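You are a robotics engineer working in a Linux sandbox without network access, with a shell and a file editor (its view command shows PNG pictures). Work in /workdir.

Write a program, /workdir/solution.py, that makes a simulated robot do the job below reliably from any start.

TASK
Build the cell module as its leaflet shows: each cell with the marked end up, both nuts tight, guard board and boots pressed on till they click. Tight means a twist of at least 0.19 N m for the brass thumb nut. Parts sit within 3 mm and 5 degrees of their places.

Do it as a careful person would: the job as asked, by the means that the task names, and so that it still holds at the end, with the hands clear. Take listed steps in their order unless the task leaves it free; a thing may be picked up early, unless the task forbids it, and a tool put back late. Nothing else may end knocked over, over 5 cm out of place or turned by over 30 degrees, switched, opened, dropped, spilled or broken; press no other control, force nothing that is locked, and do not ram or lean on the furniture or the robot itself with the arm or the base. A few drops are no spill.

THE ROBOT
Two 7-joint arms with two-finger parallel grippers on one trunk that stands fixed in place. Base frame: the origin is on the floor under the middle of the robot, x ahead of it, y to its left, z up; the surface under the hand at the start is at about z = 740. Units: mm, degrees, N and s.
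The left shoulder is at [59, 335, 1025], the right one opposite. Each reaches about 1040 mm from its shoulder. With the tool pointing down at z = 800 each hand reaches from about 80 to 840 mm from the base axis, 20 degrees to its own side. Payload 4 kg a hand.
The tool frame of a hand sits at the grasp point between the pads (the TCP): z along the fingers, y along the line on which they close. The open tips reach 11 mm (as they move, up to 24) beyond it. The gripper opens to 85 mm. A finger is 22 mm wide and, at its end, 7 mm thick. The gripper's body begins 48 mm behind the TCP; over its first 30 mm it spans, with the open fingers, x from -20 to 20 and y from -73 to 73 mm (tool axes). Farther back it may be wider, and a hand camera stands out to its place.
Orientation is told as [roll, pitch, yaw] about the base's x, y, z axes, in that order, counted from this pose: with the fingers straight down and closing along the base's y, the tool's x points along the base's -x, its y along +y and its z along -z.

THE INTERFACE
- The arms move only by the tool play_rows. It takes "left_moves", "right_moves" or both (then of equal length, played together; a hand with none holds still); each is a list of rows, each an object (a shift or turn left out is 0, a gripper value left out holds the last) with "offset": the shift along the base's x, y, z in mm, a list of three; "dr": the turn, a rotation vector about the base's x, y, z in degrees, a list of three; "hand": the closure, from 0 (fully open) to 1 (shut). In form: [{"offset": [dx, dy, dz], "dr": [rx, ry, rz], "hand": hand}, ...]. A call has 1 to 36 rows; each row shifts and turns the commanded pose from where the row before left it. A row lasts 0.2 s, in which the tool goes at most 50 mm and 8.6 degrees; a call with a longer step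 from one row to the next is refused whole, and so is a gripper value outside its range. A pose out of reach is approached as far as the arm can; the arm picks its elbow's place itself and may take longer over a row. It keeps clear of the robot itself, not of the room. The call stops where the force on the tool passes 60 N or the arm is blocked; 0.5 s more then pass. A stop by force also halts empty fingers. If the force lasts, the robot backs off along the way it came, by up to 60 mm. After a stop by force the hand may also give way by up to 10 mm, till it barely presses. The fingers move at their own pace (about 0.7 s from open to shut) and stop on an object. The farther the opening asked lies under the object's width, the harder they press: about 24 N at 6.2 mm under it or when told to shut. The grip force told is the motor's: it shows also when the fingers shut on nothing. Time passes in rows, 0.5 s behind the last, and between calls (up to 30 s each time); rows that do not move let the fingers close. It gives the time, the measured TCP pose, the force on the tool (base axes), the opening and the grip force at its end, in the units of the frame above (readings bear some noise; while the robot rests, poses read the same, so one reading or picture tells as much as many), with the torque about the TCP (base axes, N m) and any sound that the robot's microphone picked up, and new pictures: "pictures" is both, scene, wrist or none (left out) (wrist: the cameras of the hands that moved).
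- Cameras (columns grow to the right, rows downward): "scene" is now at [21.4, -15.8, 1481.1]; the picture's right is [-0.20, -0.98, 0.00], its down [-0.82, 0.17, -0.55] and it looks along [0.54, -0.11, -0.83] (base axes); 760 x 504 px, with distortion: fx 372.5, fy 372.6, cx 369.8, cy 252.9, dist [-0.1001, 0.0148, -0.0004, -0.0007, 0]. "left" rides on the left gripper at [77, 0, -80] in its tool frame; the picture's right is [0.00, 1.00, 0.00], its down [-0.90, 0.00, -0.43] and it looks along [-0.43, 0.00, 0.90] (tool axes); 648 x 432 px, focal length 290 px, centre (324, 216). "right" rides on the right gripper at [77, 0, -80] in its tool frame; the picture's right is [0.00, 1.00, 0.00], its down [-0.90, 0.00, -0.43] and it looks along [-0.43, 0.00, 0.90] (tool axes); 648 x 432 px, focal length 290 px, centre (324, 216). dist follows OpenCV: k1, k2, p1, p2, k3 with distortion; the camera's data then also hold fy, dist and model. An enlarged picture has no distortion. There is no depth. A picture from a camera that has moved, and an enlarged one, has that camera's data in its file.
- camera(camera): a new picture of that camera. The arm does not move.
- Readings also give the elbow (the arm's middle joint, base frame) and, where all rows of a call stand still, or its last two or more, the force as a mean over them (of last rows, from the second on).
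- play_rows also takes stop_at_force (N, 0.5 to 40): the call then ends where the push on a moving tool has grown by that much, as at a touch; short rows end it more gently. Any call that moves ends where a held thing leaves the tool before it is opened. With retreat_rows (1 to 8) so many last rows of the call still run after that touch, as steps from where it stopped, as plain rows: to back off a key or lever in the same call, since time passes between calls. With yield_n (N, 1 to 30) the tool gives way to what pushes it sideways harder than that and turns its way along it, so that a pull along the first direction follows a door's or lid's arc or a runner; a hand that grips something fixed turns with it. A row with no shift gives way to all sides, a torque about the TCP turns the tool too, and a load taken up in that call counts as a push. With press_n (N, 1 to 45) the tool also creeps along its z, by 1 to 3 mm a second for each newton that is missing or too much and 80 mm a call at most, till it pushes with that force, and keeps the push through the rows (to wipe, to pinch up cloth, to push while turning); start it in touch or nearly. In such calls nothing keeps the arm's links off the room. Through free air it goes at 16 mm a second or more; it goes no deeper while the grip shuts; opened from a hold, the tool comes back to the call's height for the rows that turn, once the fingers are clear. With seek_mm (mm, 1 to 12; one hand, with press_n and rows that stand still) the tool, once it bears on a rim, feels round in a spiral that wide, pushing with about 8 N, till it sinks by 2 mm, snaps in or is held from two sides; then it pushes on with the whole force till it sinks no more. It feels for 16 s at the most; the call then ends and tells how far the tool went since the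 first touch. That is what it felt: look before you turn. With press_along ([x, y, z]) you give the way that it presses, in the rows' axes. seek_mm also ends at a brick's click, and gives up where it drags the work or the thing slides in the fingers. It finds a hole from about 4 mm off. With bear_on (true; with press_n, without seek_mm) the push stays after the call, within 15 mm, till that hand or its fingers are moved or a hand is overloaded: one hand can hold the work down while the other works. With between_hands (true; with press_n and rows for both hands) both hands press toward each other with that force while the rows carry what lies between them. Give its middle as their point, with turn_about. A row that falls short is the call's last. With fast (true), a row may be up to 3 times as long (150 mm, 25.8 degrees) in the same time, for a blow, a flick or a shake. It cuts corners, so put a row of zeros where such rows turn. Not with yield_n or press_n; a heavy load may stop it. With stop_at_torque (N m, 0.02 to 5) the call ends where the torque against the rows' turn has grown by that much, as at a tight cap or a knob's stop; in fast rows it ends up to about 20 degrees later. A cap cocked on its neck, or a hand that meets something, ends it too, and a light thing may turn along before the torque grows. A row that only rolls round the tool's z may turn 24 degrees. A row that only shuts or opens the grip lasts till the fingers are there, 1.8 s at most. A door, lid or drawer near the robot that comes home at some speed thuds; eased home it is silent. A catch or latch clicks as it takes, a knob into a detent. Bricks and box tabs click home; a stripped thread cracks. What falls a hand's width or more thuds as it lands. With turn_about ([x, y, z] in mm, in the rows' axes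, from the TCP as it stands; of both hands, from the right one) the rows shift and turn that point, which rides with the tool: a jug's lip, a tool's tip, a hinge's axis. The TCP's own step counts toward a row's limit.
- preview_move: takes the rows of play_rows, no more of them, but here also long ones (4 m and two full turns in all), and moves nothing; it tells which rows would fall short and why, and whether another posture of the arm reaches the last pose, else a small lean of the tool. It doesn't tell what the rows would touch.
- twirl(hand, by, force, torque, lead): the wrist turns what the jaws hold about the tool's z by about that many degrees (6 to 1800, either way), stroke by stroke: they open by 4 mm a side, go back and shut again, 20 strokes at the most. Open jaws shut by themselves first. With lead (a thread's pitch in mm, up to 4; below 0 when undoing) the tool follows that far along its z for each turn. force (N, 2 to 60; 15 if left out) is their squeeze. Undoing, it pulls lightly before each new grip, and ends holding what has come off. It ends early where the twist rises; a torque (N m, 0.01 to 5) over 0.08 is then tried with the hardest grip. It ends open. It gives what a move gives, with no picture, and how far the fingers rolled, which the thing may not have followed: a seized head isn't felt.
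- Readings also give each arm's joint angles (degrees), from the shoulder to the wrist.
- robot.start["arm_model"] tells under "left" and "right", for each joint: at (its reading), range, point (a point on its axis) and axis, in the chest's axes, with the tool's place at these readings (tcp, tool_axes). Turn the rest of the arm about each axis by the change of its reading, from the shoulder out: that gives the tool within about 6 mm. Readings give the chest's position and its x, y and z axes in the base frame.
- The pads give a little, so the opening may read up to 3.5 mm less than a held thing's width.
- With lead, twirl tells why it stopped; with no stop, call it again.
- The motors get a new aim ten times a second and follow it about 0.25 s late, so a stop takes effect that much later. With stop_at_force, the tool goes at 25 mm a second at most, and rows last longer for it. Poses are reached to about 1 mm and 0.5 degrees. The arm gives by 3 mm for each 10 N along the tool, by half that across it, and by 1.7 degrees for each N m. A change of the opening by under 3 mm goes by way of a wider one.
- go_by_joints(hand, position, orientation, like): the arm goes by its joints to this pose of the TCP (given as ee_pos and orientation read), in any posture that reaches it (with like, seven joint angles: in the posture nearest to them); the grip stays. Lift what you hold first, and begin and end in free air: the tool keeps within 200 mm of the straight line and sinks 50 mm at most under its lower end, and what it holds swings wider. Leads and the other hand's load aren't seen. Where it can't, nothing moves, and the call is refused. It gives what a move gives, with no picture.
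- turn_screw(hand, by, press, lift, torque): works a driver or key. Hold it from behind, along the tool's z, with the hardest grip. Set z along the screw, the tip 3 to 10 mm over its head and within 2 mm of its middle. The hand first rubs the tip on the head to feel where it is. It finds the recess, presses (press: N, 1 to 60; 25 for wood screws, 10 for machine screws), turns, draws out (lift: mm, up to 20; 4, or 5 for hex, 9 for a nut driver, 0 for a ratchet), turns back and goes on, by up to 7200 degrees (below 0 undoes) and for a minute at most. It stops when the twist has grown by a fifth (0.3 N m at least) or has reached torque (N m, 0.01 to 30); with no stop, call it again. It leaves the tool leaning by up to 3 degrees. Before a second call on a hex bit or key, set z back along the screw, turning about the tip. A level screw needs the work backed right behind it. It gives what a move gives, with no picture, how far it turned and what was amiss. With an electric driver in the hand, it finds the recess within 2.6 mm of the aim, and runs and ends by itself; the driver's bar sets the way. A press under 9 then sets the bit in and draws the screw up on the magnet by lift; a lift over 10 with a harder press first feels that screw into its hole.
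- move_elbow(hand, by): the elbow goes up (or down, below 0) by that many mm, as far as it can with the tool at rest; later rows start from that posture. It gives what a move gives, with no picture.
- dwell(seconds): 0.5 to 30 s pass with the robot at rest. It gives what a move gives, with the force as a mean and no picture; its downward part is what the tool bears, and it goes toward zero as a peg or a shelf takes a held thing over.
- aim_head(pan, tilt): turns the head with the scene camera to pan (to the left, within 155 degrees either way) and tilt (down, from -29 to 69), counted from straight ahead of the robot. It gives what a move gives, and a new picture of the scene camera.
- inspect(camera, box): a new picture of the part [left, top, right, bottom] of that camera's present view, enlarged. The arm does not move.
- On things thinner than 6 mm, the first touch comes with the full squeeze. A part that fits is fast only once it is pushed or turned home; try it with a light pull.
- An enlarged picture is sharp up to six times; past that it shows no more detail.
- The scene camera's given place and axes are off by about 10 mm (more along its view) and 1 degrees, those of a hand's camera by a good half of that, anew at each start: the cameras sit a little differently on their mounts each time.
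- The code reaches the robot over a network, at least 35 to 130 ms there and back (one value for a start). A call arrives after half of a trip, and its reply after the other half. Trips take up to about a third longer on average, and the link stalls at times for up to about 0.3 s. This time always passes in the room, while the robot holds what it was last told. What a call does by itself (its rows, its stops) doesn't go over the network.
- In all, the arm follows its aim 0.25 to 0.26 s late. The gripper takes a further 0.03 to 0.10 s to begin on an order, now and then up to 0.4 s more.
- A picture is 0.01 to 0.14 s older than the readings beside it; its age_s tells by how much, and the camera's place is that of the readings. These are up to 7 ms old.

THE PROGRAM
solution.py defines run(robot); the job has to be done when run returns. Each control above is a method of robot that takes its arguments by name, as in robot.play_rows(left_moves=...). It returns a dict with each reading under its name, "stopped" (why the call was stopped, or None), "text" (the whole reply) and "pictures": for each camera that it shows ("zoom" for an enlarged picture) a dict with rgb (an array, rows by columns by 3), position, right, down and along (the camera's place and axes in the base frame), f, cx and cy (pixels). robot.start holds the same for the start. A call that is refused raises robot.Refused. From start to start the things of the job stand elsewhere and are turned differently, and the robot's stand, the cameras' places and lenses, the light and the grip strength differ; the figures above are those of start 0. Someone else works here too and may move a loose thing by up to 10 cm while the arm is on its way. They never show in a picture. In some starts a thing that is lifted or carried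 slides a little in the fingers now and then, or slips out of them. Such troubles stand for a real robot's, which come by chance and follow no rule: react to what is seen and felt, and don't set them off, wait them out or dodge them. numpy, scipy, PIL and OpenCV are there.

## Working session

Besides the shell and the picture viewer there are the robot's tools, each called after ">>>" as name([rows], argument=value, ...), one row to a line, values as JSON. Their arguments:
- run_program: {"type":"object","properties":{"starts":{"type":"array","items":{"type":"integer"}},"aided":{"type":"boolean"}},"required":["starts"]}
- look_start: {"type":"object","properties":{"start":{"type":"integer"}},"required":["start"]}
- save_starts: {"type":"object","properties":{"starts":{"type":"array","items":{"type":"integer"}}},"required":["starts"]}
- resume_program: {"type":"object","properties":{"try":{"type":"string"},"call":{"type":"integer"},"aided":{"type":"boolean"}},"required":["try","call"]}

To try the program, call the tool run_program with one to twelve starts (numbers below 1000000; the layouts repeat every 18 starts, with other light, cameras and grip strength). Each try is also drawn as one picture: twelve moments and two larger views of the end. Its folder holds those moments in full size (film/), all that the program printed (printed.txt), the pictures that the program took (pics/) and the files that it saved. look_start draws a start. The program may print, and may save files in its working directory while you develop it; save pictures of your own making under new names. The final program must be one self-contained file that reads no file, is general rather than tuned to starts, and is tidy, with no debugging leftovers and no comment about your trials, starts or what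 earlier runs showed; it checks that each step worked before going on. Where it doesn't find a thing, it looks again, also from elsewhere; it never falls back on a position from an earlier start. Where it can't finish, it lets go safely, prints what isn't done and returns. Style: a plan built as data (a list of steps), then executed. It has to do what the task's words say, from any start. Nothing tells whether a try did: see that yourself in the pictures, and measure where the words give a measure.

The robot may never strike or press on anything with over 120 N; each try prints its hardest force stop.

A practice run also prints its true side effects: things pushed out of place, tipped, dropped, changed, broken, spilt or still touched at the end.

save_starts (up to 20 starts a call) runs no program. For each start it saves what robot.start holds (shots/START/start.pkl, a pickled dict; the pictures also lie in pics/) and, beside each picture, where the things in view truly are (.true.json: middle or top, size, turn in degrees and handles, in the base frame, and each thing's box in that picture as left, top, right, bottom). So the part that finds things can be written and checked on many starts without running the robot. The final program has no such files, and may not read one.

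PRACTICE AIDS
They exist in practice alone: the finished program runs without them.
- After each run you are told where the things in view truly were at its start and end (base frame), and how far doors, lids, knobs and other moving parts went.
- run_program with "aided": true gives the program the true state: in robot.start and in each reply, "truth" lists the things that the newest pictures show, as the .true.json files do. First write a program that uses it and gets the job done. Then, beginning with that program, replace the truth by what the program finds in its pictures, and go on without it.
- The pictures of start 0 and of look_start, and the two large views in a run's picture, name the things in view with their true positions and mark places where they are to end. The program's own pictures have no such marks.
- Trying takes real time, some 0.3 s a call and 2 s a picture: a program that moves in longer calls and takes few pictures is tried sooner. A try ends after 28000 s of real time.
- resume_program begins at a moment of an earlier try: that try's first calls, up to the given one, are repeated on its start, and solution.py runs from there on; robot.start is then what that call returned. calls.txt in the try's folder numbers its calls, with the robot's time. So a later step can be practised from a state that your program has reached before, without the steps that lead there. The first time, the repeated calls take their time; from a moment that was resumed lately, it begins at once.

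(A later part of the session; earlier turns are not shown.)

```bash
cd /workdir; cat src/f_grips.py src/g_job.py
```

```text
# ---------------------------------------------------------------- grips

Hold = namedtuple('Hold', 'height turn width bites cost', defaults=[0])
ACROSS, ALONG, ENDWISE = 0 * Z, 90 * Z, 90 * X
BOOT_HOLDS = [Hold(10, ACROSS, 18, (5, 2, -1)), Hold(10, ENDWISE, 20, (7, 4), 20)]
HOLDS = {
    'sensor': [Hold(35, ACROSS, 12, (4, 2, 0, -1, -2))],
    'cell': [*(Hold(height, ACROSS, 21, (6, 3, 0, -3)) for height in (55, 15)), Hold(35, ENDWISE, 70, (6, 2), 20)],
    'sleeve': [*(Hold(height, ACROSS, 16, (5, 2, 0, -2)) for height in (39, 11)), Hold(25, ENDWISE, 50, (5, 2), 20)],
    'holder': [Hold(6, ACROSS, 72, (4, 2.5)), Hold(20, ALONG, 34, (7, 5, 4, 3), 25)],
    'plate': [Hold(1, ACROSS, 56, (4, 2.5, 1)), Hold(1, ALONG, 48, (4, 2.5, 1), 3)],
    'cover': [Hold(22, ACROSS, 54, (7, 4)), Hold(31, ALONG, 30, (4, 2.5, 1.5, 0.5), 25)],
    'nut': [Hold(9, ACROSS, 25, (6, 3, 0)), Hold(7, ENDWISE, 14, (8, 4), 20)],
    'board': [Hold(14, ACROSS, 30, (3,)), Hold(14, ALONG, 44, (3, 1), 15), Hold(9, ALONG, 56, (5, 2), 30),
              Hold(9, ACROSS, 32, (5, 2), 30)],
    'red boot': BOOT_HOLDS,
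    'black boot': BOOT_HOLDS,
}
FIRM_DEPTH, HOVER = 6, 55
EASY, DETOUR, BLIND = 60, 25, 25
ROOMS = ((1, -0.7, 30), (2, 1, 12), (4, 2, 4), (7, 2, 0))
Grip = namedtuple('Grip', 'tool width depth cost')
Move = namedtuple('Move', 'cost arm item grip pick place goal', defaults=[None] * 6)


@lru_cache
def grips(kind):
    """The ways to hold a part, best first: the tool's pose in its frame, leaning about the line on which the fingers close."""
    model, found = MODELS[kind], []
    across, back = np.mgrid[-11:11.1:0.5, 0:24:0.5].reshape(2, -1)
    for hold, lean in itertools.product(HOLDS[kind], sorted(range(-180, 180, 6), key=abs)):
        hand, tip = Solids.union([gripper(hold.width + 2).solids, WRIST.solids]), tip_reach(hold.width)
        pad = np.column_stack([across, np.full_like(back, hold.width / 2 - 0.02), tip - back])
        for rank, bite in enumerate(() if lean and hold.turn is ENDWISE else hold.bites):
            tool = pose(hold.height * Z, rot(hold.turn) @ rot(lean * Y) @ DOWN) @ pose((bite - tip) * Z)
            depth = np.minimum(11 - np.abs(across), back)[model.solids.distance(apply(tool, pad)) < 0].max(initial=0)
            if depth > 1 and hand.distance(apply(inverse(tool), np.vstack([model.hull, model.skin]))).min() > 0:
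                found.append(Grip(tool, hold.width, depth, hold.cost + 3 * rank + 3 * max(FIRM_DEPTH - depth, 0) ** 2))
    return sorted(found, key=cost_of)


def cost_of(option):
    return option.cost


def symmetries(kind):
    """The turns that leave a part as it was."""
    model = MODELS[kind]
    spins = pose(axes=rot(np.arange(0, 360, 10 if model.round else 180)[:, None] * Z))
    return np.vstack([spins, spins @ model.flip]) if kind in EITHER_WAY_UP else spins


def way_out(tool):
    """The direction nearest to straight up that runs along the pads."""
    across = tool[:3, 1]
    return unit(Z - across * across[2])


def awkwardness(arm, tools):
    """The cost of tool poses by the arm's posture and the tool's lean; infinite where they cannot be."""
    strain, lean = arm.strain(tools), angle(tools[:, :3, 2], -Z)
    crossing, slant = np.maximum(-arm.side * tools[:, 1, 3], 0), np.abs(tools[:, 2, 1])
    cost = 25 * strain ** 2 + lean / 4 + (crossing / 80) ** 2 + 10 * slant
    return np.where((strain < 1) & (lean < 62) & (slant < 0.65) & (crossing < 280), cost, np.inf)


def tightness(tool, width, play, relief):
    """The cost of the lack of room and of sight for a hand whose fingers open by a play; infinite where it has no room."""
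    opened = gripper(width + play)
    points = apply(tool, np.vstack([gripper(width).hull, opened.hull, opened.skin, WRIST.hull, WRIST.skin[::2]]))
    if abs(tool[2, 1]) > 0.1:
        points = np.vstack([points + way_out(tool) * lift for lift in (0, 20, 45)])
    cost = np.inf
    for margin, headroom, penalty in ROOMS:
        if relief.headroom(points, margin) < headroom:
            break
        cost = penalty
    tip, eye = apply(tool, tip_reach(width) * Z), (tool @ CAMERA_MOUNT)[:3, 3] + HOVER * way_out(tool)
    return cost + BLIND * (relief.headroom(np.linspace(tip, eye, 40)[10:]) < 0)


class Planner:
    """Chooses the part, the arm and the grip, and shuns the tool poses that were tried already."""

    def __init__(self, bench):
        self.bench, self.tried = bench, []

    def best_pose(self, tools, costs, width, play, relief, limit):
        """The least cost among some tool poses if it is under a limit, and which pose has it."""
        for tried in self.tried:
            costs = costs + 30 * (np.abs(tools - tried) < [0.4, 0.4, 0.4, 15]).all(axis=(1, 2))
        best = np.inf, 0
        for index in np.argsort(costs):
            if costs[index] >= min(limit, best[0]):
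                break
            best = min(best, (costs[index] + tightness(tools[index], width, play, relief), index))
        return best

    def direct(self, item, goal, relief, straight=False, arms=None):
        """The easiest way to take an item to a goal in one grip; straight asks for the tool along the item's axis."""
        best, alike = Move(np.inf), symmetries(item.kind)
        for grip, arm in itertools.product(grips(item.kind), arms or self.bench.rig.arms):
            if grip.cost >= best.cost or straight and grip.tool[2, 2] > -0.999:
                continue
            turns, spare = alike @ grip.tool, best.cost - grip.cost
            picks, places = awkwardness(arm, item.pose @ turns), awkwardness(arm, goal @ turns)
            if picks.min() + places.min() >= spare:
                continue
            picking, pick = self.best_pose(item.pose @ turns, picks, grip.width, PICK_PLAY, relief, spare - places.min())
            if picking < spare:
                placing, place = self.best_pose(goal @ turns, places, grip.width, RELEASE_PLAY, relief, spare - picking)
                best = min(best, Move(grip.cost + picking + placing, arm, item, grip, turns[pick], turns[place], goal), key=cost_of)
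        return best

    def in_place(self, item, arms, straight=False):
        """The easiest way to grip an item that is to stay where it is."""
        move = self.direct(item, item.pose, self.bench.relief(item), straight, arms)
        if move.arm is None:
            raise Trouble(f'there is no way to reach the {item.kind}')
        return move._replace(place=move.pick)

    def detours(self, item, relief, orientations, goal=None, straight=False):
        """Moves to free places from which an item can be taken on to the goal, or else be stood upright."""
        for place in self.bench.free_places(item, orientations, relief):
            move = self.direct(item, place, relief)
            if move.cost < np.inf:
                onward = self.bench.free_places(item, [np.eye(3)], relief) if goal is None else [goal]
                costs = [self.direct(Item(item.kind, place), end, relief, straight).cost for end in onward]
                yield move._replace(cost=move.cost + DETOUR + min(costs, default=np.inf))

    def route(self, items, goal, straight):
        """The first move of the easiest way to get one of the items to a goal."""
        reliefs = {item: self.bench.relief(item) for item in items}
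        moves = [self.direct(item, goal, reliefs[item], straight) for item in items]
        if min(map(cost_of, moves)) > EASY:
            for item in items:
                moves += self.detours(item, reliefs[item], level(180 if item.model.round else 30), goal, straight)
        if min(map(cost_of, moves)) == np.inf:
            for item in items:
                moves += self.detours(item, reliefs[item], level(60, [90], 360))
        if min(map(cost_of, moves)) == np.inf:
            raise Trouble(f'there is no way to grip the {items[0].kind}')
        return min(moves, key=cost_of)


# ---------------------------------------------------------------- the job

ATTEMPTS, SEATED, TIGHT, PITCH = 8, 2.2, 0.27, 1.0
SLIDES = [pose((x, 0, z + 15), rot(lean * Y)) @ pose(-15 * Z) for x in (-6, 0, 6) for z in (0, 6, 12) for lean in (-12, 0, 12)]


class Builder:
    """Carries out the steps of the plan."""

    def __init__(self, robot):
        self.rig = Rig(robot)
        self.bench = Bench(self.rig)
        self.planner = Planner(self.bench)
        self.subject = None

    def carry_out(self, step):
        """Works at a step till it is done, looking afresh after each setback."""
        self.rig.sounds.clear()
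        self.planner.tried.clear()
        for attempt in range(ATTEMPTS):
            try:
                if not self.bench.module:
                    self.bench.first_survey()
                elif attempt:
                    self.clear_hands()
                    self.bench.review(self.subject)
                return self.bench.build_in(self.fit(step), step.seat)
            except Trouble as trouble:
                print(f'{step.name}: {trouble}')
        raise Trouble(f'{ATTEMPTS} attempts at the {step.name} have failed')

    def clear_hands(self):
        for arm in self.rig.arms:
            if arm.load:
                self.set_down(arm, arm.origin)
        self.bench.park()

    def fit(self, step):
        """Gets a part into its seat, going on with one that is there already, and returns it."""
        item = next((item for item in self.bench.loose(step.kind) if self.is_started(item, step)), None)
        if item and self.height(item, step) < SEATED and (step.finish is Builder.release or self.rig.latched):
            return item
        arm = self.grip_in_place(item, step) if item else self.fetch(step)
        if not (item and self.push_in(arm, step)):
            self.insert(arm, step)
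        item = arm.load
        step.finish(self, arm, step)
        item.pose = self.seat(step)
        if not self.watch(arm, item) or self.height(item, step) > SEATED:
            raise Trouble(f'the {item.kind} is not seen in its seat')
        return item

    def seat(self, step, height=0):
        return self.bench.base.pose @ shifted(step.seat, height * Z)

    def offset(self, item, step):
        return item.centre - apply(self.seat(step), item.model.middle)

    def height(self, item, step):
        """How far a part is above its seat."""
        return self.offset(item, step) @ self.bench.up

    def is_started(self, item, step):
        """Whether a part is in its seat or on the way into it."""
        height = self.height(item, step)
        gaps = [gap(item.pose @ turn, self.seat(step, height)) for turn in symmetries(item.kind)]
        return -5 < height < step.entry - 1 and any(distance < 4 and turn < 12 for distance, turn in gaps)

    def fetch(self, step):
        """Picks up a part so that it can go into its seat, if need be by way of free places; returns the arm."""
        for _ in range(4):
            items, goal = self.bench.strays(step.kind) or self.bench.loose(step.kind), self.seat(step, step.short)
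            if not items:
                raise Trouble(f'no {step.kind} is in sight')
            self.subject = items[0]
            move = self.planner.route(items, goal, step.finish is Builder.tighten)
            self.grip(move)
            move.arm.move(shifted(move.arm.pose, 25 * Z), 10)
            if move.goal is goal:
                return move.arm
            self.set_down(move.arm, move.goal)
        raise Trouble(f'the {step.kind} does not come to lie as needed')

    def grip(self, move):
        """Looks once more from close by and grips the part."""
        bench, arm, item = self.bench, move.arm, move.item
        self.subject, up = item, way_out(item.pose @ move.pick)
        self.planner.tried.append(item.pose @ move.pick)
        bench.travel(arm, shifted(item.pose @ move.pick, HOVER * up), move.grip.width + PICK_PLAY)
        views = [arm.view(item)]
        spin = 0.01 if item.model.round and stance_of(item.pose) == 'upright' else 5
        refine([[item]], views, bench.things, FAR, (*SLIDING[:5], spin))
        if is_missed(item, views, bench.things):
            raise Trouble(f'the {item.kind} is no longer where it was')
        tool = item.pose @ move.pick
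        arm.approach(shifted(tool, 28 * up), 3)
        arm.approach(tool, 1.1)
        if move.grip.depth < FIRM_DEPTH and bench.relief(item).headroom(apply(tool, arm.outline)) < 3:
            arm.press(-up, 3, 0.8)
        item.pose = tool @ inverse(move.place)
        arm.take(item, move.grip.width)

    def grip_in_place(self, item, step):
        move = self.planner.in_place(item, self.rig.arms, step.finish is Builder.tighten)
        self.grip(move)
        return move.arm

    def measure_load(self, arm):
        """Finds how the held part sits in the fingers, also if it has slid; returns whether it is seen there."""
        item, tool = arm.load, arm.pose
        views, others = [arm.view(item)], [thing for thing in self.bench.things if thing is not item]
        trials = [Item(item.kind, tool @ slide @ arm.in_hand) for slide in SLIDES]
        refine([[item]], views, others, FAR, (1, 1, 1, 0.5, 1, 0.5), tool[:3, :3])
        refine([[trial] for trial in trials], views, others, FAR, (4, 0.5, 4, 0.5, 8, 0.5), tool[:3, :3])
        item.pose = max([item, *trials], key=lambda trial: agreement(trial, views, others).edges + 0.07 * (trial is item)).pose
        arm.in_hand = inverse(tool) @ item.pose
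        return not is_missed(item, views, others)

    def set_down(self, arm, place):
        item = arm.load
        self.bench.travel(arm, arm.holding_at(shifted(place, 35 * Z)))
        self.measure_load(arm)
        arm.approach(arm.holding_at(shifted(place, 16 * Z)), 3)
        arm.press(-Z, 5, 2.4)
        arm.let_go(way_out(arm.pose))
        item.pose = place

    def insert(self, arm, step):
        """Lines the held part up with its seat, by a picture of both, and pushes it in."""
        bench, item = self.bench, arm.load
        self.planner.tried.append(arm.holding_at(self.seat(step, step.short)))
        bench.travel(arm, arm.holding_at(self.seat(step, max(step.entry + 16, 45))))
        for _ in range(2):
            if not self.measure_load(arm):
                raise Trouble(f'the {item.kind} sits askew in the fingers')
            bench.track_module(arm)
            for height in (9, 4):
                arm.move(arm.holding_at(self.seat(step, step.entry + height)), 15)
            if self.push_in(arm, step):
                return
        raise Trouble(f'the {item.kind} does not go in')

    def push_in(self, arm, step):
        """Creeps down till the held part is in, feeling round where it sticks; else draws it out again."""
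        item, up, stalls = arm.load, self.bench.up, 0
        while length(np.cross(self.offset(item, step), up)) < 6:
            height = self.height(item, step)
            if height < step.short + 2 or self.rig.latched:
                arm.press(-up, 6, 0.8)
                return True
            if stalls == 3:
                break
            options = {'seek_mm': 3} if stalls == 2 else {}
            arm.press(-up, 12 if stalls else 8, min(height - step.short, 30) / 16 * (height < step.entry), **options)
            stalls += self.height(item, step) > height - 1
        arm.move(shifted(arm.pose, (step.entry + 16 - self.height(item, step)) * up), 8)
        return False

    def watch(self, arm, item):
        """Measures in a picture how high a part sits in the module; returns whether it is seen there."""
        bench = self.bench
        views = bench.track_module(arm, item)
        refine([[item]], views, bench.things, FAR, (0.1, 0.1, 3, 0.1, 0.1, 0.1), bench.base.pose[:3, :3])
        return is_seen(item, views, bench.things)

    def release(self, arm, step):
        arm.let_go(self.bench.up)

    def tighten(self, arm, step):
        """Runs a nut down, setting the hand back on its axis now and then, till it takes the twist on its seat."""
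        item, arm.load = arm.load, None
        for _ in range(10):
            stopped = self.rig.call('twirl', hand=arm.name, by=540, torque=TIGHT, lead=PITCH)['stopped']
            if not self.watch(arm, item):
                raise Trouble('the nut is not seen on its post')
            if 'torque asked' in (stopped or '') and self.height(item, step) < SEATED:
                return arm.move(shifted(arm.pose, 60 * self.bench.up), 15)
            item.pose = self.seat(step, np.clip(self.height(item, step), 0, step.entry))
            tools = item.pose @ symmetries(item.kind) @ grips(item.kind)[0].tool
            arm.move(min(tools, key=lambda tool: gap(tool, arm.pose)[1]))
        raise Trouble('the nut does not get tight')

    def click(self, arm, step):
        """Presses a part home, first in the grip and then with the finger tips, till it has clicked and stays so."""
        item, up = arm.load, self.bench.up
        if not self.rig.latched:
            arm.press(-up, 12, 1.2)
            arm.press(-up, 5, 0.8)
        arm.let_go(up)
        if not self.rig.latched:
            self.poke(arm, item, step)

    def poke(self, arm, item, step):
        """Presses harder and harder with the shut fingers on a part that stands in its seat."""
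        item.pose, up = self.seat(step, step.entry / 4), self.bench.up
        if not self.watch(arm, item):
            raise Trouble(f'the {item.kind} is not seen in its seat')
        self.planner.tried.clear()
        move = self.planner.in_place(item, [arm])
        self.bench.travel(arm, shifted(item.pose @ move.pick, 32 * up), 0)
        for force, seconds in ((5, 2), (15, 1.6), (25, 1.6), (35, 1.6)):
            if not self.rig.latched:
                arm.press(-up, force, seconds)
        arm.move(shifted(arm.pose, 50 * up), 15)
        if not self.rig.latched:
            raise Trouble(f'the {item.kind} has not clicked')


# seat: the part's pose in the base's frame. entry: how far above the seat it first meets the module.
# short: how far above the seat the fingers or the thread stop it. finish: what is done from there.
Step = namedtuple('Step', 'name kind seat entry short finish', defaults=[0, Builder.release])
PLAN = [
    Step('temperature sensor', 'sensor', pose((0, 0, 12)), 22),
    *(Step('cell with + up', 'cell', pose((x, y, 12)), 22) for x in (-42, 14) for y in ROWS),
    *(Step('cell with - up', 'cell', pose((x, y, 12)) @ MODELS['cell'].flip, 22) for x in (-14, 42) for y in ROWS),
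    *(Step('spacer sleeve', 'sleeve', pose((x, 0, 12)), 98) for x in POSTS),
    Step('upper holder', 'holder', pose((0, 0, 62)), 48),
    *(Step('bus plate', 'plate', pose((x, 0, 82)), 9, 5.5) for x in (-28, 28)),
    Step('clamp cover', 'cover', pose((0, 0, 74)), 36),
    *(Step('thumb nut', 'nut', pose((x, 0, 100)), 10, 3.6, Builder.tighten) for x in POSTS),
    Step('guard board', 'board', pose((0, 0, 104)), 8, 0, Builder.click),
    *(Step(f'{colour} boot', f'{colour} boot', pose((*at, 15.7)), 15, 0, Builder.click) for colour, at in TERMINALS.items()),
]


def run(robot):
    builder, remaining = Builder(robot), list(PLAN)
    try:
        while remaining:
            builder.carry_out(remaining[0])
            remaining.pop(0)
        print('The module is built.')
    except Trouble as trouble:
        print(f"Stopped: {trouble}. Not done: {', '.join(step.name for step in remaining)}.")
    try:
        builder.clear_hands()
    except Trouble as trouble:
        print(f'The hands are not parked: {trouble}.')
```

```bash
cd /workdir; cat dev/harness.py dev/x_drop.py dev/util.py dev/ed.py dev/plan.py dev/sv.py dev/det.py
```

```text
# ======== development harness ========
import pickle, sys, os, time, traceback, glob
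np.set_printoptions(suppress=True, precision=2, linewidth=220)
LOG = dict(n=0, pic=0, t0=time.time(), out=None, B=None)
def log(*a):
    import re; print(re.sub(r'(?<=\S) +', ' ', ' '.join(map(str, a))).replace('[ ', '[').replace(' ]', ']').replace("'", ''), file=LOG['out'], flush=True)
def yawtilt(p): return np.array([*np.degrees(np.arcsin(p[:2, 2].clip(-1, 1))), np.degrees(np.arctan2(p[1, 0], p[0, 0]))])
def draw(view, items, others=None, gamma=.75):
    im = (255 * (view.rgb[:, :, ::-1] / 255.) ** gamma).astype(np.uint8).copy()
    for it in items:
        l, f = it.model.outline(apply(inverse(it.pose), view.eye)); P = apply(it.pose, l)[f]
        P = P[~Solids.union([it.solids, view.blockers, solids_of(others or [], it)]).hides(P + unit(view.eye - P) * np.minimum(it.model.limbs[f], 3)[:, None], view.eye)]
        for u in view.project(P)[0]:
            if abs(u).max() < 5000: cv2.circle(im, (int(u[0] * 16), int(u[1] * 16)), 14, (255, 0, 255), -1, cv2.LINE_AA, 4)
    return im
_call = Rig.call
def call(self, control, **kw):
    LOG['n'] += 1
    r = _call(self, control, **kw)
    if control in ('play_rows', 'twirl', 'dwell', 'go_by_joints', 'move_elbow'):
        h = kw.get('hand') or ('left' if 'left_moves' in kw else 'right'); a = self.arms[h == 'right']
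        rows = kw.get(h + '_moves', []); B = LOG['B']; rel = ''
        if B and B.bench.module and a.load:
            p = inverse(B.bench.base.pose) @ a.pose @ a.in_hand; rel = f"L{p[:3, 3].round(1)}{yawtilt(p).round(1)}"
        snd = {k: v for k, v in r.items() if k not in KNOWN and not k.startswith(('left', 'right', 'stopped'))}
        log(f"  #{LOG['n']} t{r['time']:.0f} {h[0]} {control if not rows else len(rows)}", np.sum([x['offset'] for x in rows], 0).round(1) if rows else '', {k: v for k, v in kw.items() if 'moves' not in k and k not in ('hand', 'press_along')} or '',
            'F', np.round(r.get(h + '_mean force', a.read('ft_force')), 1), f"w{a.opening:.1f}", rel, a.read('joint angles').round(0) if len(rows) > 9 or control == 'go_by_joints' else '', ('STOP ' + str(r['stopped'])[:110]) if r['stopped'] else '', snd or '')
    return r
_play = Arm.play
def play(self, poses, opening=None, **options):
    r = _play(self, poses, opening, **options)
    if not options and gap(self.pose, poses[-1])[0] > 15: log('SHORT', self.pose[:3, 3], poses[-1][:3, 3], np.array(self.posture(poses[0])), np.array(self.posture(poses[-1])), [l for l in r['text'].split('\n') if 'reach' in l])
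    return r
Arm.play = play
KNOWN = {'time', 'stopped', 'text', 'pictures', 'truth', 'chest position', 'chest axes', 'head pan, tilt'}
Rig.call = call
_refine = refine
def refine(groups, views, things, *a, **k):
    caller = sys._getframe(1).f_code.co_name
    before = [g[0].pose for g in groups]
    _refine(groups, views, things, *a, **k)
    if caller != 'settle' and len(groups) == 1 and views:
        it = groups[0][0]; LOG['pic'] += 1
        d = it.pose[:3, :3] @ before[0][:3, :3].T
        log(f"  fit{LOG['pic']} {caller} {it.kind} at {it.centre.round(1)} moved {it.centre - apply(before[0], it.model.middle)} {rotvec(d)} agree {np.array(agreement(it, views, things))}")
        cv2.imwrite(f"fit{LOG['pic']:03d}.jpg", draw(views[0], groups[0], things), [1, 85])
        if os.path.exists('/workdir/dev/KEEP') and len(views) == 1:
            pickle.dump(dict(views=[dict(rgb=v.rgb, given=v.frame, f=v.f, centre=v.centre, balance=v.camera.balance, blockers=(v.blockers.frames, v.blockers.halves, v.blockers.rounds)) for v in views],
                         things=[(t.kind, t.pose) for t in things], group=[things.index(t) for t in groups[0] if t in things], before=before[0]), open(f"fit{LOG['pic']:03d}.pkl", 'wb'))
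def save_state(B, index):
    b = B.bench
    pickle.dump(dict(index=index, things=[(t.kind, t.pose) for t in b.things], module=[b.things.index(t) for t in b.module], middle=b.middle, model=B.rig.readings['arm_model'],
                     cams=[(c.correction, c.balance) for c in B.rig.cameras], n=LOG['n'], time=B.rig.readings['time'], at=[a.pose for a in B.rig.arms]), open(f'state{index:02d}.pkl', 'wb'))
    log(f"STATE {index} call {LOG['n']} real {time.time() - LOG['t0']:.0f}s cpu {time.process_time():.0f}s")
def dump_views(views):
    return [dict(rgb=v.rgb, given=v.frame, f=v.f, centre=v.centre, balance=v.camera.balance, blockers=(v.blockers.frames, v.blockers.halves, v.blockers.rounds)) for v in views]
_print = print
def print(*a, **k):
    if k or 'Stopped' in a[0] or 'built' in a[0]: _print(*[x if k else x[:90] for x in a], **k)
    if not k: log('PRINT', *a)
    if not k and 'rng' in LOG and re.search('in sight|no way', a[0]) and 'Stopped' not in a[0]:
        if a[0] in LOG['said'] or 'in sight' in a[0]: raise GiveUp(a[0])
        LOG['said'].append(a[0])
_take_stock = Bench.take_stock
def take_stock(self, finder, suspect=None, **k):
    before = list(self.things)
    pickle.dump(dict(views=dump_views(finder.views), things=[(t.kind, t.pose) for t in before], group=[before.index(t) for t in self.module], before=dict(corner=finder.corner, size=finder.size, suspect=before.index(suspect) if suspect in before else None, options=k)), open(f"stock{LOG['n']:04d}.pkl", 'wb'))
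    _take_stock(self, finder, suspect, **k)
    f = lambda ts: [f'{t.kind}{t.centre.round(0)}{angle(t.pose[:3, 2], Z):.0f}' for t in ts]
    log('STOCK', LOG['n'], len(finder.views), 'gone', f(t for t in before if t not in self.things), 'new', f(t for t in self.things if t not in before) if before else '', 'missing', list(filter(self.missing, KIT)), 'LOST' * int(self.module_lost))
Bench.take_stock = take_stock
_fit_module = Bench.fit_module
def fit_module(self, views, *a):
    _fit_module(self, views, *a)
    e, _, n = np.array([agreement(item, views, self.things) for item in self.module]).T
    log(f'  module edges {e @ n / max(n.sum(), 1):.2f} of {n.sum():.0f}')
Bench.fit_module = fit_module
_grip = Builder.grip
def grip(self, m):
    t = m.item.pose @ m.pick; g = m.goal @ m.place
    log(f"MOVE {m.item.kind}{m.item.centre.round(0)}{angle(m.item.pose[:3, 2], Z):.0f} {m.cost:.0f}{m.arm.name[0]} w{m.grip.width} d{m.grip.depth} {angle(t[:3,2],-Z):.0f}/{angle(g[:3,2],-Z):.0f} to {m.goal[:3, 3].round(0)}")
    _grip(self, m)
Builder.grip = grip
_carry_out = Builder.carry_out
def carry_out(self, step):
    index = [s is step for s in PLAN].index(True); LOG['step'] = index
    if not self.bench.module: self.bench.first_survey()
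    if index < len(self.bench.module) - 1: return
    if index > LOG.get('last', 99): raise Trouble('enough')
    save_state(self, index); log('STEP', index, step.name)
    LOG['said'] = []
    try: _carry_out(self, step)
    except (Trouble, GiveUp) as t:
        if 'rng' not in LOG: raise Trouble(t)
        log('PRINT FAILED', step.name, t); _print('FAILED', step.name); self.clear_hands(); b = self.bench
        V = b.tour(self.rig.arms[int(b.base.centre[1] < 0)], [(b.base.pose[:3, 3] + 60 * X, 0, 10)], 480)
        for v in V: cv2.imwrite(f'failed{index}.jpg', v.rgb[:, :, ::-1])
        for t in self.rig.readings.get('truth') or []:
            if step.kind in t['name']: log('TRUE', t['name'], t['centre'], t['tilt'])
        if b.strays(step.kind) or step.kind in ('holder', 'cover'): raise Trouble('failed')
        KIT[step.kind] = KIT[step.kind]._replace(count=KIT[step.kind].count - b.missing(step.kind))
class GiveUp(Exception): pass
Builder.carry_out = carry_out
_init = Builder.__init__
def init(self, robot):
    LOG['B'] = self; LOG['resume'] = None
    if robot.start['time'] >= 1:
        here = np.array([robot.start['left_ee_pos'], robot.start['right_ee_pos']])
        S = [(pickle.load(open(f, 'rb')), f) for f in glob.glob('/workdir/runs/*/state*.pkl')]
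        s, f = min(S, key=lambda sf: np.abs(np.array(sf[0]['at'])[:, :3, 3] - here).sum() + abs(sf[0]['time'] - robot.start['time']))
        log('resumed from', f, s['time'], robot.start['time']); robot.start.setdefault('arm_model', s['model']); LOG['resume'] = s
    _init(self, robot)
Builder.__init__ = init
_first_survey = Bench.first_survey
def first_survey(b):
    s = LOG['resume']
    if s:
        b.things = [Item(*t) for t in s['things']]; b.module = [b.things[i] for i in s['module']]; b.middle = s['middle']; LOG['n'] = s['n']
        for c, (corr, bal) in zip(b.rig.cameras, s['cams']): c.correction, c.balance = corr, bal
    else:
        _first_survey(b)
        for t in b.things: log(t.kind, t.centre, yawtilt(t.pose))
Bench.first_survey = first_survey
_follow = Arm.follow
def follow(self, poses, opening=None):
    rng, done = LOG.get('rng'), LOG.setdefault('dropped', set())
    if rng and self.load and len(poses) > 6 and sys._getframe(1).f_code.co_name == 'travel' and LOG['step'] not in done:
        done.add(LOG['step'])
        if rng.random() < LOG['chance'].get(self.load.kind, LOG['chance']['*']):
            k = int(rng.integers(1, len(poses) - 1)); poses = [*poses, poses[-1], poses[-1]][:k + 4]
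            rows = [{'offset': (b - a)[:3, 3].tolist(), 'dr': rotvec(b[:3, :3] @ a[:3, :3].T).tolist()} for a, b in zip(poses, poses[1:])]
            rows[k - 1]['hand'] = 1 - min(self.width + 6, 85) / 85
            if len(rows) > 36: self.rig.call('play_rows', **{self.name + '_moves': rows[:-36]})
            self.rig.call('play_rows', **{self.name + '_moves': rows[-36:]}); self.follow_load()
            lost, self.load = self.load, None
            raise Trouble(f'INJECTED drop {lost.kind} {apply(inverse(LOG["B"].bench.base.pose), lost.centre).round()}')
    _follow(self, poses, opening)
Arm.follow = follow
_run = run
def run(robot):
    LOG['out'] = open('out.txt', 'w'); cv2.setNumThreads(1)
    if 'chance' in LOG and robot.start['time'] < 1: LOG['rng'] = np.random.default_rng(int(1000 * robot.start['left_ee_pos'][0] + 10 * robot.start['right_ee_pos'][2]))
    if 'rng' in LOG and LOG['rng'].random() < 0.5: LOG['chance']['cell'] = 0
    try:
        _run(robot); after(LOG['B'])
    except Exception:
        log('CRASH', traceback.format_exc())
    log(f"END real {time.time() - LOG['t0']:.0f}s cpu {time.process_time():.0f}s")
def after(B):
    b = B.bench; arm = B.rig.arms[int(b.base.centre[1] < 0)]
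    views = b.tour(arm, [(b.base.pose[:3, 3] + 60 * Z, h, 40) for h in (0, -90, 180, 90)], 280)
    for t in B.rig.readings.get('truth') or []: log('TRUE', t['name'], apply(inverse(b.base.pose), t['centre']).round(1), t['tilt'])
    for t in b.module[-5:]: _refine([[t]], views, b.things, FAR, (3, 3, 3, .1, .1, .1))
    log('FINAL', *[f'{t.kind}{(inverse(b.base.pose) @ t.pose)[:3, 3].round(1)}' for t in b.module[-5:]])
    cv2.imwrite('final.jpg', np.hstack([v.rgb[:, :, ::-1] for v in views]))
    b.park()
LOG['chance'] = {'*': 0.55, 'cell': 0.4}
import os
os.environ['OMP_NUM_THREADS']=os.environ['OPENBLAS_NUM_THREADS']='1'
import pickle,glob,sys,time,json
sys.path[:0]=['/workdir','/workdir/dev']
from lib import *
import lib
from mont import mont
cv2.setNumThreads(1)
np.set_printoptions(suppress=True,linewidth=200,precision=2)
def draw(view,items,others=None,k=2,crop=None,gamma=.75):
    """overlay of model edges; crop=(point, mm, px)"""
    im=(255*(view.rgb[:,:,::-1]/255.)**gamma).astype(np.uint8)
    if crop is None: A=np.array([[k,0,(k-1)/2],[0,k,(k-1)/2]],float); sz=tuple(int(v*k) for v in view.size)
    else:
        u,z=view.project(np.array(crop[0],float)); k=crop[2]/(crop[1]*view.f/z); A=np.array([[k,0,crop[2]/2-k*u[0]],[0,k,crop[2]/2-k*u[1]]]); sz=(crop[2],crop[2])
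    im=cv2.warpAffine(im,A,sz,flags=cv2.INTER_CUBIC)
    for it in items:
        l,f=it.model.outline(apply(inverse(it.pose),view.eye)); P=apply(it.pose,l)[f]
        P=P[~Solids.union([it.solids,view.blockers,solids_of(others or [],it)]).hides(P+unit(view.eye-P)*np.minimum(it.model.limbs[f],3)[:,None],view.eye)]
        for u in view.project(P)[0]@A[:,:2].T+A[:,2]:
            if abs(u).max()<5000: cv2.circle(im,(int(u[0]*16),int(u[1]*16)),12,(255,0,255),-1,cv2.LINE_AA,4)
    return im
KIND={'module base':'base','temperature sensor':'sensor','teal cell':'cell','spacer sleeve':'sleeve','upper cell holder':'holder','copper bus plate':'plate','clamp cover':'cover'}
def survey_log(s): return pickle.load(open(glob.glob(f'/workdir/runs/00[56]_start{s}/log.pkl')[0],'rb'))
def truth(s):
    T={}
    for c in ('scene','left','right'):
        for t in json.load(open(f'/workdir/shots/{s}/pics/000_{c}.true.json'))['things']: T[(t['name'],tuple(t['centre']))]=t
    return list(T.values())
def mkview(cam,l):
    v=View.__new__(View); v.camera=cam; v.rgb=l['rgb']; v.given=l['given']; v.f=l['f']; v.centre=l['centre']; v.size=np.array(v.rgb.shape[1::-1]); v.blockers=Solids(*l['blockers']) if 'blockers' in l else Solids([],[],[]); return v
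NEW=[18,21,22,24,25,29,30,31,32,35]
def load(s,fine=True):
    cams={n:Camera() for n in ('left','right','scene')}; cams['first']=cams['scene']
    if s>=18:
        L=pickle.load(open(f'/workdir/runs/012_start{s}/log.pkl','rb'))
        V=[mkview(cams[l['name']],l) for l in L['views']][1:]
    else:
        V=[View(cams[l['h']],l['pic'],None if l['h']=='scene' else pose(*l['pose'])@CAMERA_MOUNT) for l in survey_log(s) if 'dist' not in l['pic']]
    T=truth(s%18); mid=np.mean([t['centre'] for t in T if 'plate' in t['name']],axis=0)+[-11,-46,0]
    f=f'/workdir/dev/cache/cal{s}.pkl'
    if not os.path.exists(f):
        calibrate_mounts(V,mid); pickle.dump({n:c.correction for n,c in cams.items()},open(f,'wb'))
    if fine and os.path.exists(f[:-4]+'b.pkl'): f=f[:-4]+'b.pkl'
    for n,c in pickle.load(open(f,'rb')).items(): cams[n].correction=c
    del cams['first']
    if hasattr(lib,'balance_colours'): lib.balance_colours(V)
    return V,cams,mid,T
def loadfit(f):
    L=pickle.load(open(f,'rb')); V=[]
    for l in L['views']:
        c=Camera(); c.balance=l['balance']; V.append(mkview(c,l))
    T=[Item(*t) for t in L['things']]
    return V,T,[T[i] for i in L['group']],L['before']
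def sub(f,L):
    s=open(f).read()
    for a,b in L:
        assert s.count(a)==1,(s.count(a),a); s=s.replace(a,b)
    open(f,'w').write(s)
from util import *
class R: start=pickle.load(open('../shots/15/start.pkl','rb'))
def setup(s):
    B=Builder(R); b=B.bench
    if str(s).isdigit():
        b.things=[Item(*t) if not isinstance(t,Item) else Item(t.kind,t.pose) for t in pickle.load(open(f'cache/items{s}.pkl','rb'))]
        m=b.loose('mat')[0]; b.middle=np.append(m.pose[:2,3],TABLE)
        if not b.loose('bin'): b.things+=[Item(n,pose(b.middle)@p) for n,p in SURROUNDINGS.items()]
        b.module=b.loose('base')
    else:
        st=pickle.load(open(s,'rb')); b.things=[Item(*t) for t in st['things']]; b.module=[b.things[i] for i in st['module']]; b.middle=st['middle']
    return B
def show(m):
    t=m.item.pose@m.pick; g=m.goal@m.place
    return f"{m.cost:.0f}{m.arm.name[0]}(w{m.grip.width} d{m.grip.depth} {angle(t[:3,2],-Z):.0f}/{angle(g[:3,2],-Z):.0f})"
if __name__=='__main__':
  for s in sys.argv[1:]:
    B=setup(s); b=B.bench; out=[]; t0=time.time()
    for step in PLAN[len(b.module)-1:]:
        txt=''
        try:
            for _ in range(4):
                goal=B.seat(step,step.short)
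                m=B.planner.route(b.loose(step.kind),goal,step.finish is Builder.tighten); it=m.item
                txt+=show(m)
                if m.goal is goal: break
                it.pose=m.goal; txt+='>'+stance_of(it.pose)[0]+'>'
        except Trouble: txt+='NONE'; it=b.loose(step.kind)[0]; m=Move(999)
        if m.cost>35 or '>' in txt: out.append(step.kind+':'+txt)
        b.build_in(it,step.seat)
    print(s,f'{time.time()-t0:.0f}s',*out,flush=True)
from util import *
# sv.py kind size files: crops round a thing in stock views
ims=[]
for f in sys.argv[3:]:
    V,T,G,info=loadfit(f)
    t=T[info['suspect']] if sys.argv[1]=='-' else [t for t in T if t.kind==sys.argv[1] and t not in G][0]
    V=[v for v in V if v.shows(v.project(t.centre)[0],20)]
    ims+=[draw(v,[t]+[b for b in T if b.kind=='bin'],T,crop=(t.centre,float(sys.argv[2]),300),gamma=.7) for v in V[:5]]
mont(ims,'/tmp/a.png',5,1)
from util import *
from multiprocessing import Pool
def job(s):
    V,cams,mid,T=load(s,False); out=[]; t0=time.time()
    F=Finder(V,mid+[-35,0,0],np.array([355,420])); known=[]
    for k in ('mat','base','cover','holder','cell','plate','nut'): known+=F.find(k,KIT[k].count,known,['upright'])
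    for _ in range(2): refine([[i] for i in known],V,known,cameras=list(cams.values()))
    known=[]
    pickle.dump({n:c.correction for n,c in cams.items()},open(f'/workdir/dev/cache/cal{s}b.pkl','wb'))
    F=Finder(V,mid+[-35,0,0],np.array([355,420])); t1=time.time()
    for kind in KIT:
        n=KIT[kind].count-sum(i.kind==kind for i in known)
        if n: known+=F.find(kind,n,known)
        if kind=='mat':
            if not known: return f'{s} NO MAT'
            m=known[-1].pose; m=pose((*m[:2,3],TABLE),swing(m[:3,2],Z)@m[:3,:3])
            S=[Item(k,m@p) for k,p in SURROUNDINGS.items()]; refine([[i] for i in S],V,S,FAR,SLIDING); known+=S
    t2=time.time()
    for kind in KIT:
        K=[i for i in known if i.kind==kind]
        tt=[t_ for t_ in T if KIND.get(t_['name'])==kind]
        err=max([min([length(it.centre-t_['centre']) for it in K]+[99]) for t_ in tt]+[0])
        out.append(f"{kind[:3]}{min([quality(i,V,known) for i in K]+[1])*100:.0f}"+(f" ERR{err:.0f}" if err>2.5 else '')+(' MISSING' if len(K)<KIT[kind].count else ''))
    pickle.dump([(i.kind,i.pose) for i in known],open(f'/workdir/dev/cache/items{s}.pkl','wb'))
    return f'{s} {t1-t0:.0f}+{t2-t1:.0f}s '+' '.join(out)
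if __name__=='__main__':
    for r in Pool(2,maxtasksperchild=1).imap(job,[int(a) for a in sys.argv[1:]]): print(r,flush=True)
```

```bash
cd /workdir; for s in 38 55 57 58; do echo "== $s"; awk '/^STEP/{s=$2} /^(PRINT|CRASH|END|TRUE)/{print s": "$0}' runs/023_start$s/out.txt | cut -c1-150 | grep -v 'TRUE teal\|TRUE module\|TRUE spacer' | head -48; done
```

```text
== 38
1: PRINT cell with + up: INJECTED drop cell [-40. -18. 157.]
2: PRINT cell with + up: INJECTED drop cell [-164. 166. 150.]
5: PRINT cell with - up: INJECTED drop cell [-48. 27. 158.]
8: PRINT cell with - up: INJECTED drop cell [3. 38. 157.]
11: PRINT upper holder: INJECTED drop holder [-74. 325. 132.]
13: PRINT bus plate: INJECTED drop plate [-39. 130. 118.]
14: PRINT clamp cover: INJECTED drop cover [127. 345. 133.]
15: PRINT thumb nut: INJECTED drop nut [85. 140. 125.]
18: PRINT red boot: INJECTED drop red boot [130. 203. 131.]
18: PRINT red boot: the red boot does not go in
18: PRINT red boot: the red boot is no longer where it was
18: PRINT red boot: the red boot is no longer where it was
18: PRINT red boot: the red boot is no longer where it was
18: PRINT red boot: the red boot sits askew in the fingers
18: PRINT red boot: the red boot does not go in
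18: PRINT red boot: the red boot does not go in
18: PRINT FAILED red boot 8 attempts at the red boot have failed
19: PRINT black boot: the black boot slipped out of the fingers
19: PRINT black boot: there is no way to grip the black boot
19: PRINT black boot: there is no way to grip the black boot
19: PRINT FAILED black boot black boot: there is no way to grip the black boot
19: PRINT The module is built.
19: TRUE temperature sensor [0.3 0.4 34.4] 3
19: TRUE upper cell holder [-0.7 0.1 75.5] 3
19: TRUE copper bus plate [28. -0.4 82.9] 3
19: TRUE copper bus plate [-29.3 -0.7 82.1] 3
19: TRUE clamp cover [0.3 0.1 90.5] 3
19: END real 2817s cpu 327s
== 55
0: PRINT temperature sensor: INJECTED drop sensor [-1. 1. 109.]
0: PRINT temperature sensor: there is no way to grip the sensor
0: PRINT temperature sensor: there is no way to grip the sensor
0: PRINT FAILED temperature sensor temperature sensor: there is no way to grip the sensor
0: TRUE temperature sensor [479.0, -72.0, 779.0] 176
7: PRINT cell with - up: the left arm fell short by 7 mm (out of reach)
7: PRINT cell with - up: the left hand has met something
7: PRINT cell with - up: the left arm fell short by 35 mm (out of reach)
7: PRINT cell with - up: the left arm fell short by 24 mm (out of reach)
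7: PRINT cell with - up: the left arm fell short by 4 mm (out of reach)
7: PRINT cell with - up: the left arm fell short by 3 mm (out of reach)
7: PRINT cell with - up: the left arm fell short by 3 mm (out of reach)
7: PRINT cell with - up: the left arm fell short by 4 mm (out of reach)
7: PRINT FAILED cell with - up 8 attempts at the cell with - up have failed
7: PRINT Stopped: the left arm fell short by 3 mm (out of reach). Not done: cell with - up, cell with - up, spacer sleeve, spacer sleeve, upper holder
7: PRINT The hands are not parked: the left arm fell short by 3 mm (out of reach).
7: TRUE temperature sensor [35.4 -23.9 34.] 146
7: TRUE upper cell holder [161.8 -322. -4.] 0
7: TRUE copper bus plate [200. -221.8 -0.3] 0
7: TRUE copper bus plate [115.1 -218.9 -0.5] 0
7: TRUE clamp cover [-54.4 -281.4 1.6] 0
7: END real 1247s cpu 223s
== 57
3: PRINT cell with + up: the cell slipped out of the fingers
8: PRINT cell with - up: the cell does not come to lie as needed
8: PRINT cell with - up: the cell does not come to lie as needed
8: PRINT cell with - up: the cell does not come to lie as needed
9: PRINT spacer sleeve: INJECTED drop sleeve [77. 0. 151.]
11: PRINT upper holder: the right arm fell short by 4 mm (out of reach)
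11: PRINT upper holder: INJECTED drop holder [219. 234. 132.]
11: PRINT upper holder: the right arm fell short by 530 mm (out of reach)
11: PRINT upper holder: the right arm fell short by 522 mm (out of reach)
14: PRINT clamp cover: INJECTED drop cover [42. 7. 138.]
14: PRINT clamp cover: no cover is in sight
14: PRINT FAILED clamp cover clamp cover: no cover is in sight
14: TRUE clamp cover [574.0, -155.0, 773.0] 84
14: PRINT Stopped: failed. Not done: clamp cover, thumb nut, thumb nut, guard board, red boot, black boot.
14: TRUE temperature sensor [-0.6 -0.3 34.4] 2
14: TRUE upper cell holder [-0.1 0.6 76.4] 2
14: TRUE copper bus plate [-28.2 0.8 83.2] 2
14: TRUE copper bus plate [29.1 -0.3 82.6] 2
14: TRUE clamp cover [141.2 76.4 25.2] 84
14: END real 2451s cpu 476s
== 58
0: PRINT temperature sensor: INJECTED drop sensor [-28. 138. 111.]
9: PRINT spacer sleeve: INJECTED drop sleeve [218. -174. 139.]
10: PRINT spacer sleeve: INJECTED drop sleeve [73. -35. 150.]
11: PRINT upper holder: INJECTED drop holder [-146. 138. 116.]
12: PRINT bus plate: INJECTED drop plate [55. 21. 129.]
12: PRINT bus plate: there is no way to grip the plate
12: PRINT bus plate: there is no way to grip the plate
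12: PRINT FAILED bus plate bus plate: there is no way to grip the plate
12: TRUE copper bus plate [685.0, -50.0, 757.0] 0
12: TRUE copper bus plate [624.0, -128.0, 747.0] 0
13: PRINT bus plate: there is no way to grip the plate
13: PRINT bus plate: there is no way to grip the plate
13: PRINT FAILED bus plate bus plate: there is no way to grip the plate
13: TRUE copper bus plate [685.0, -50.0, 757.0] 0
13: TRUE copper bus plate [624.0, -128.0, 747.0] 0
14: PRINT clamp cover: INJECTED drop cover [288. -41. 136.]
16: PRINT thumb nut: INJECTED drop nut [159. -164. 125.]
16: PRINT thumb nut: the right arm fell short by 6 mm (out of reach)
16: PRINT thumb nut: no nut is in sight
16: PRINT FAILED thumb nut thumb nut: no nut is in sight
17: PRINT guard board: INJECTED drop board [0. -0. 157.]
17: PRINT guard board: no board is in sight
17: PRINT FAILED guard board guard board: no board is in sight
18: PRINT red boot: INJECTED drop red boot [102. -27. 132.]
19: PRINT black boot: INJECTED drop black boot [183. -131. 132.]
19: PRINT The module is built.
19: TRUE temperature sensor [-1.2 0. 34.] 2
19: TRUE upper cell holder [-0.9 -0.5 76.] 2
19: TRUE copper bus plate [179.1 144. 8.1] 0
19: TRUE copper bus plate [150.1 50.1 -1.3] 0
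19: TRUE clamp cover [-1.7 0. 91.1] 2
19: END real 2931s cpu 580s
```

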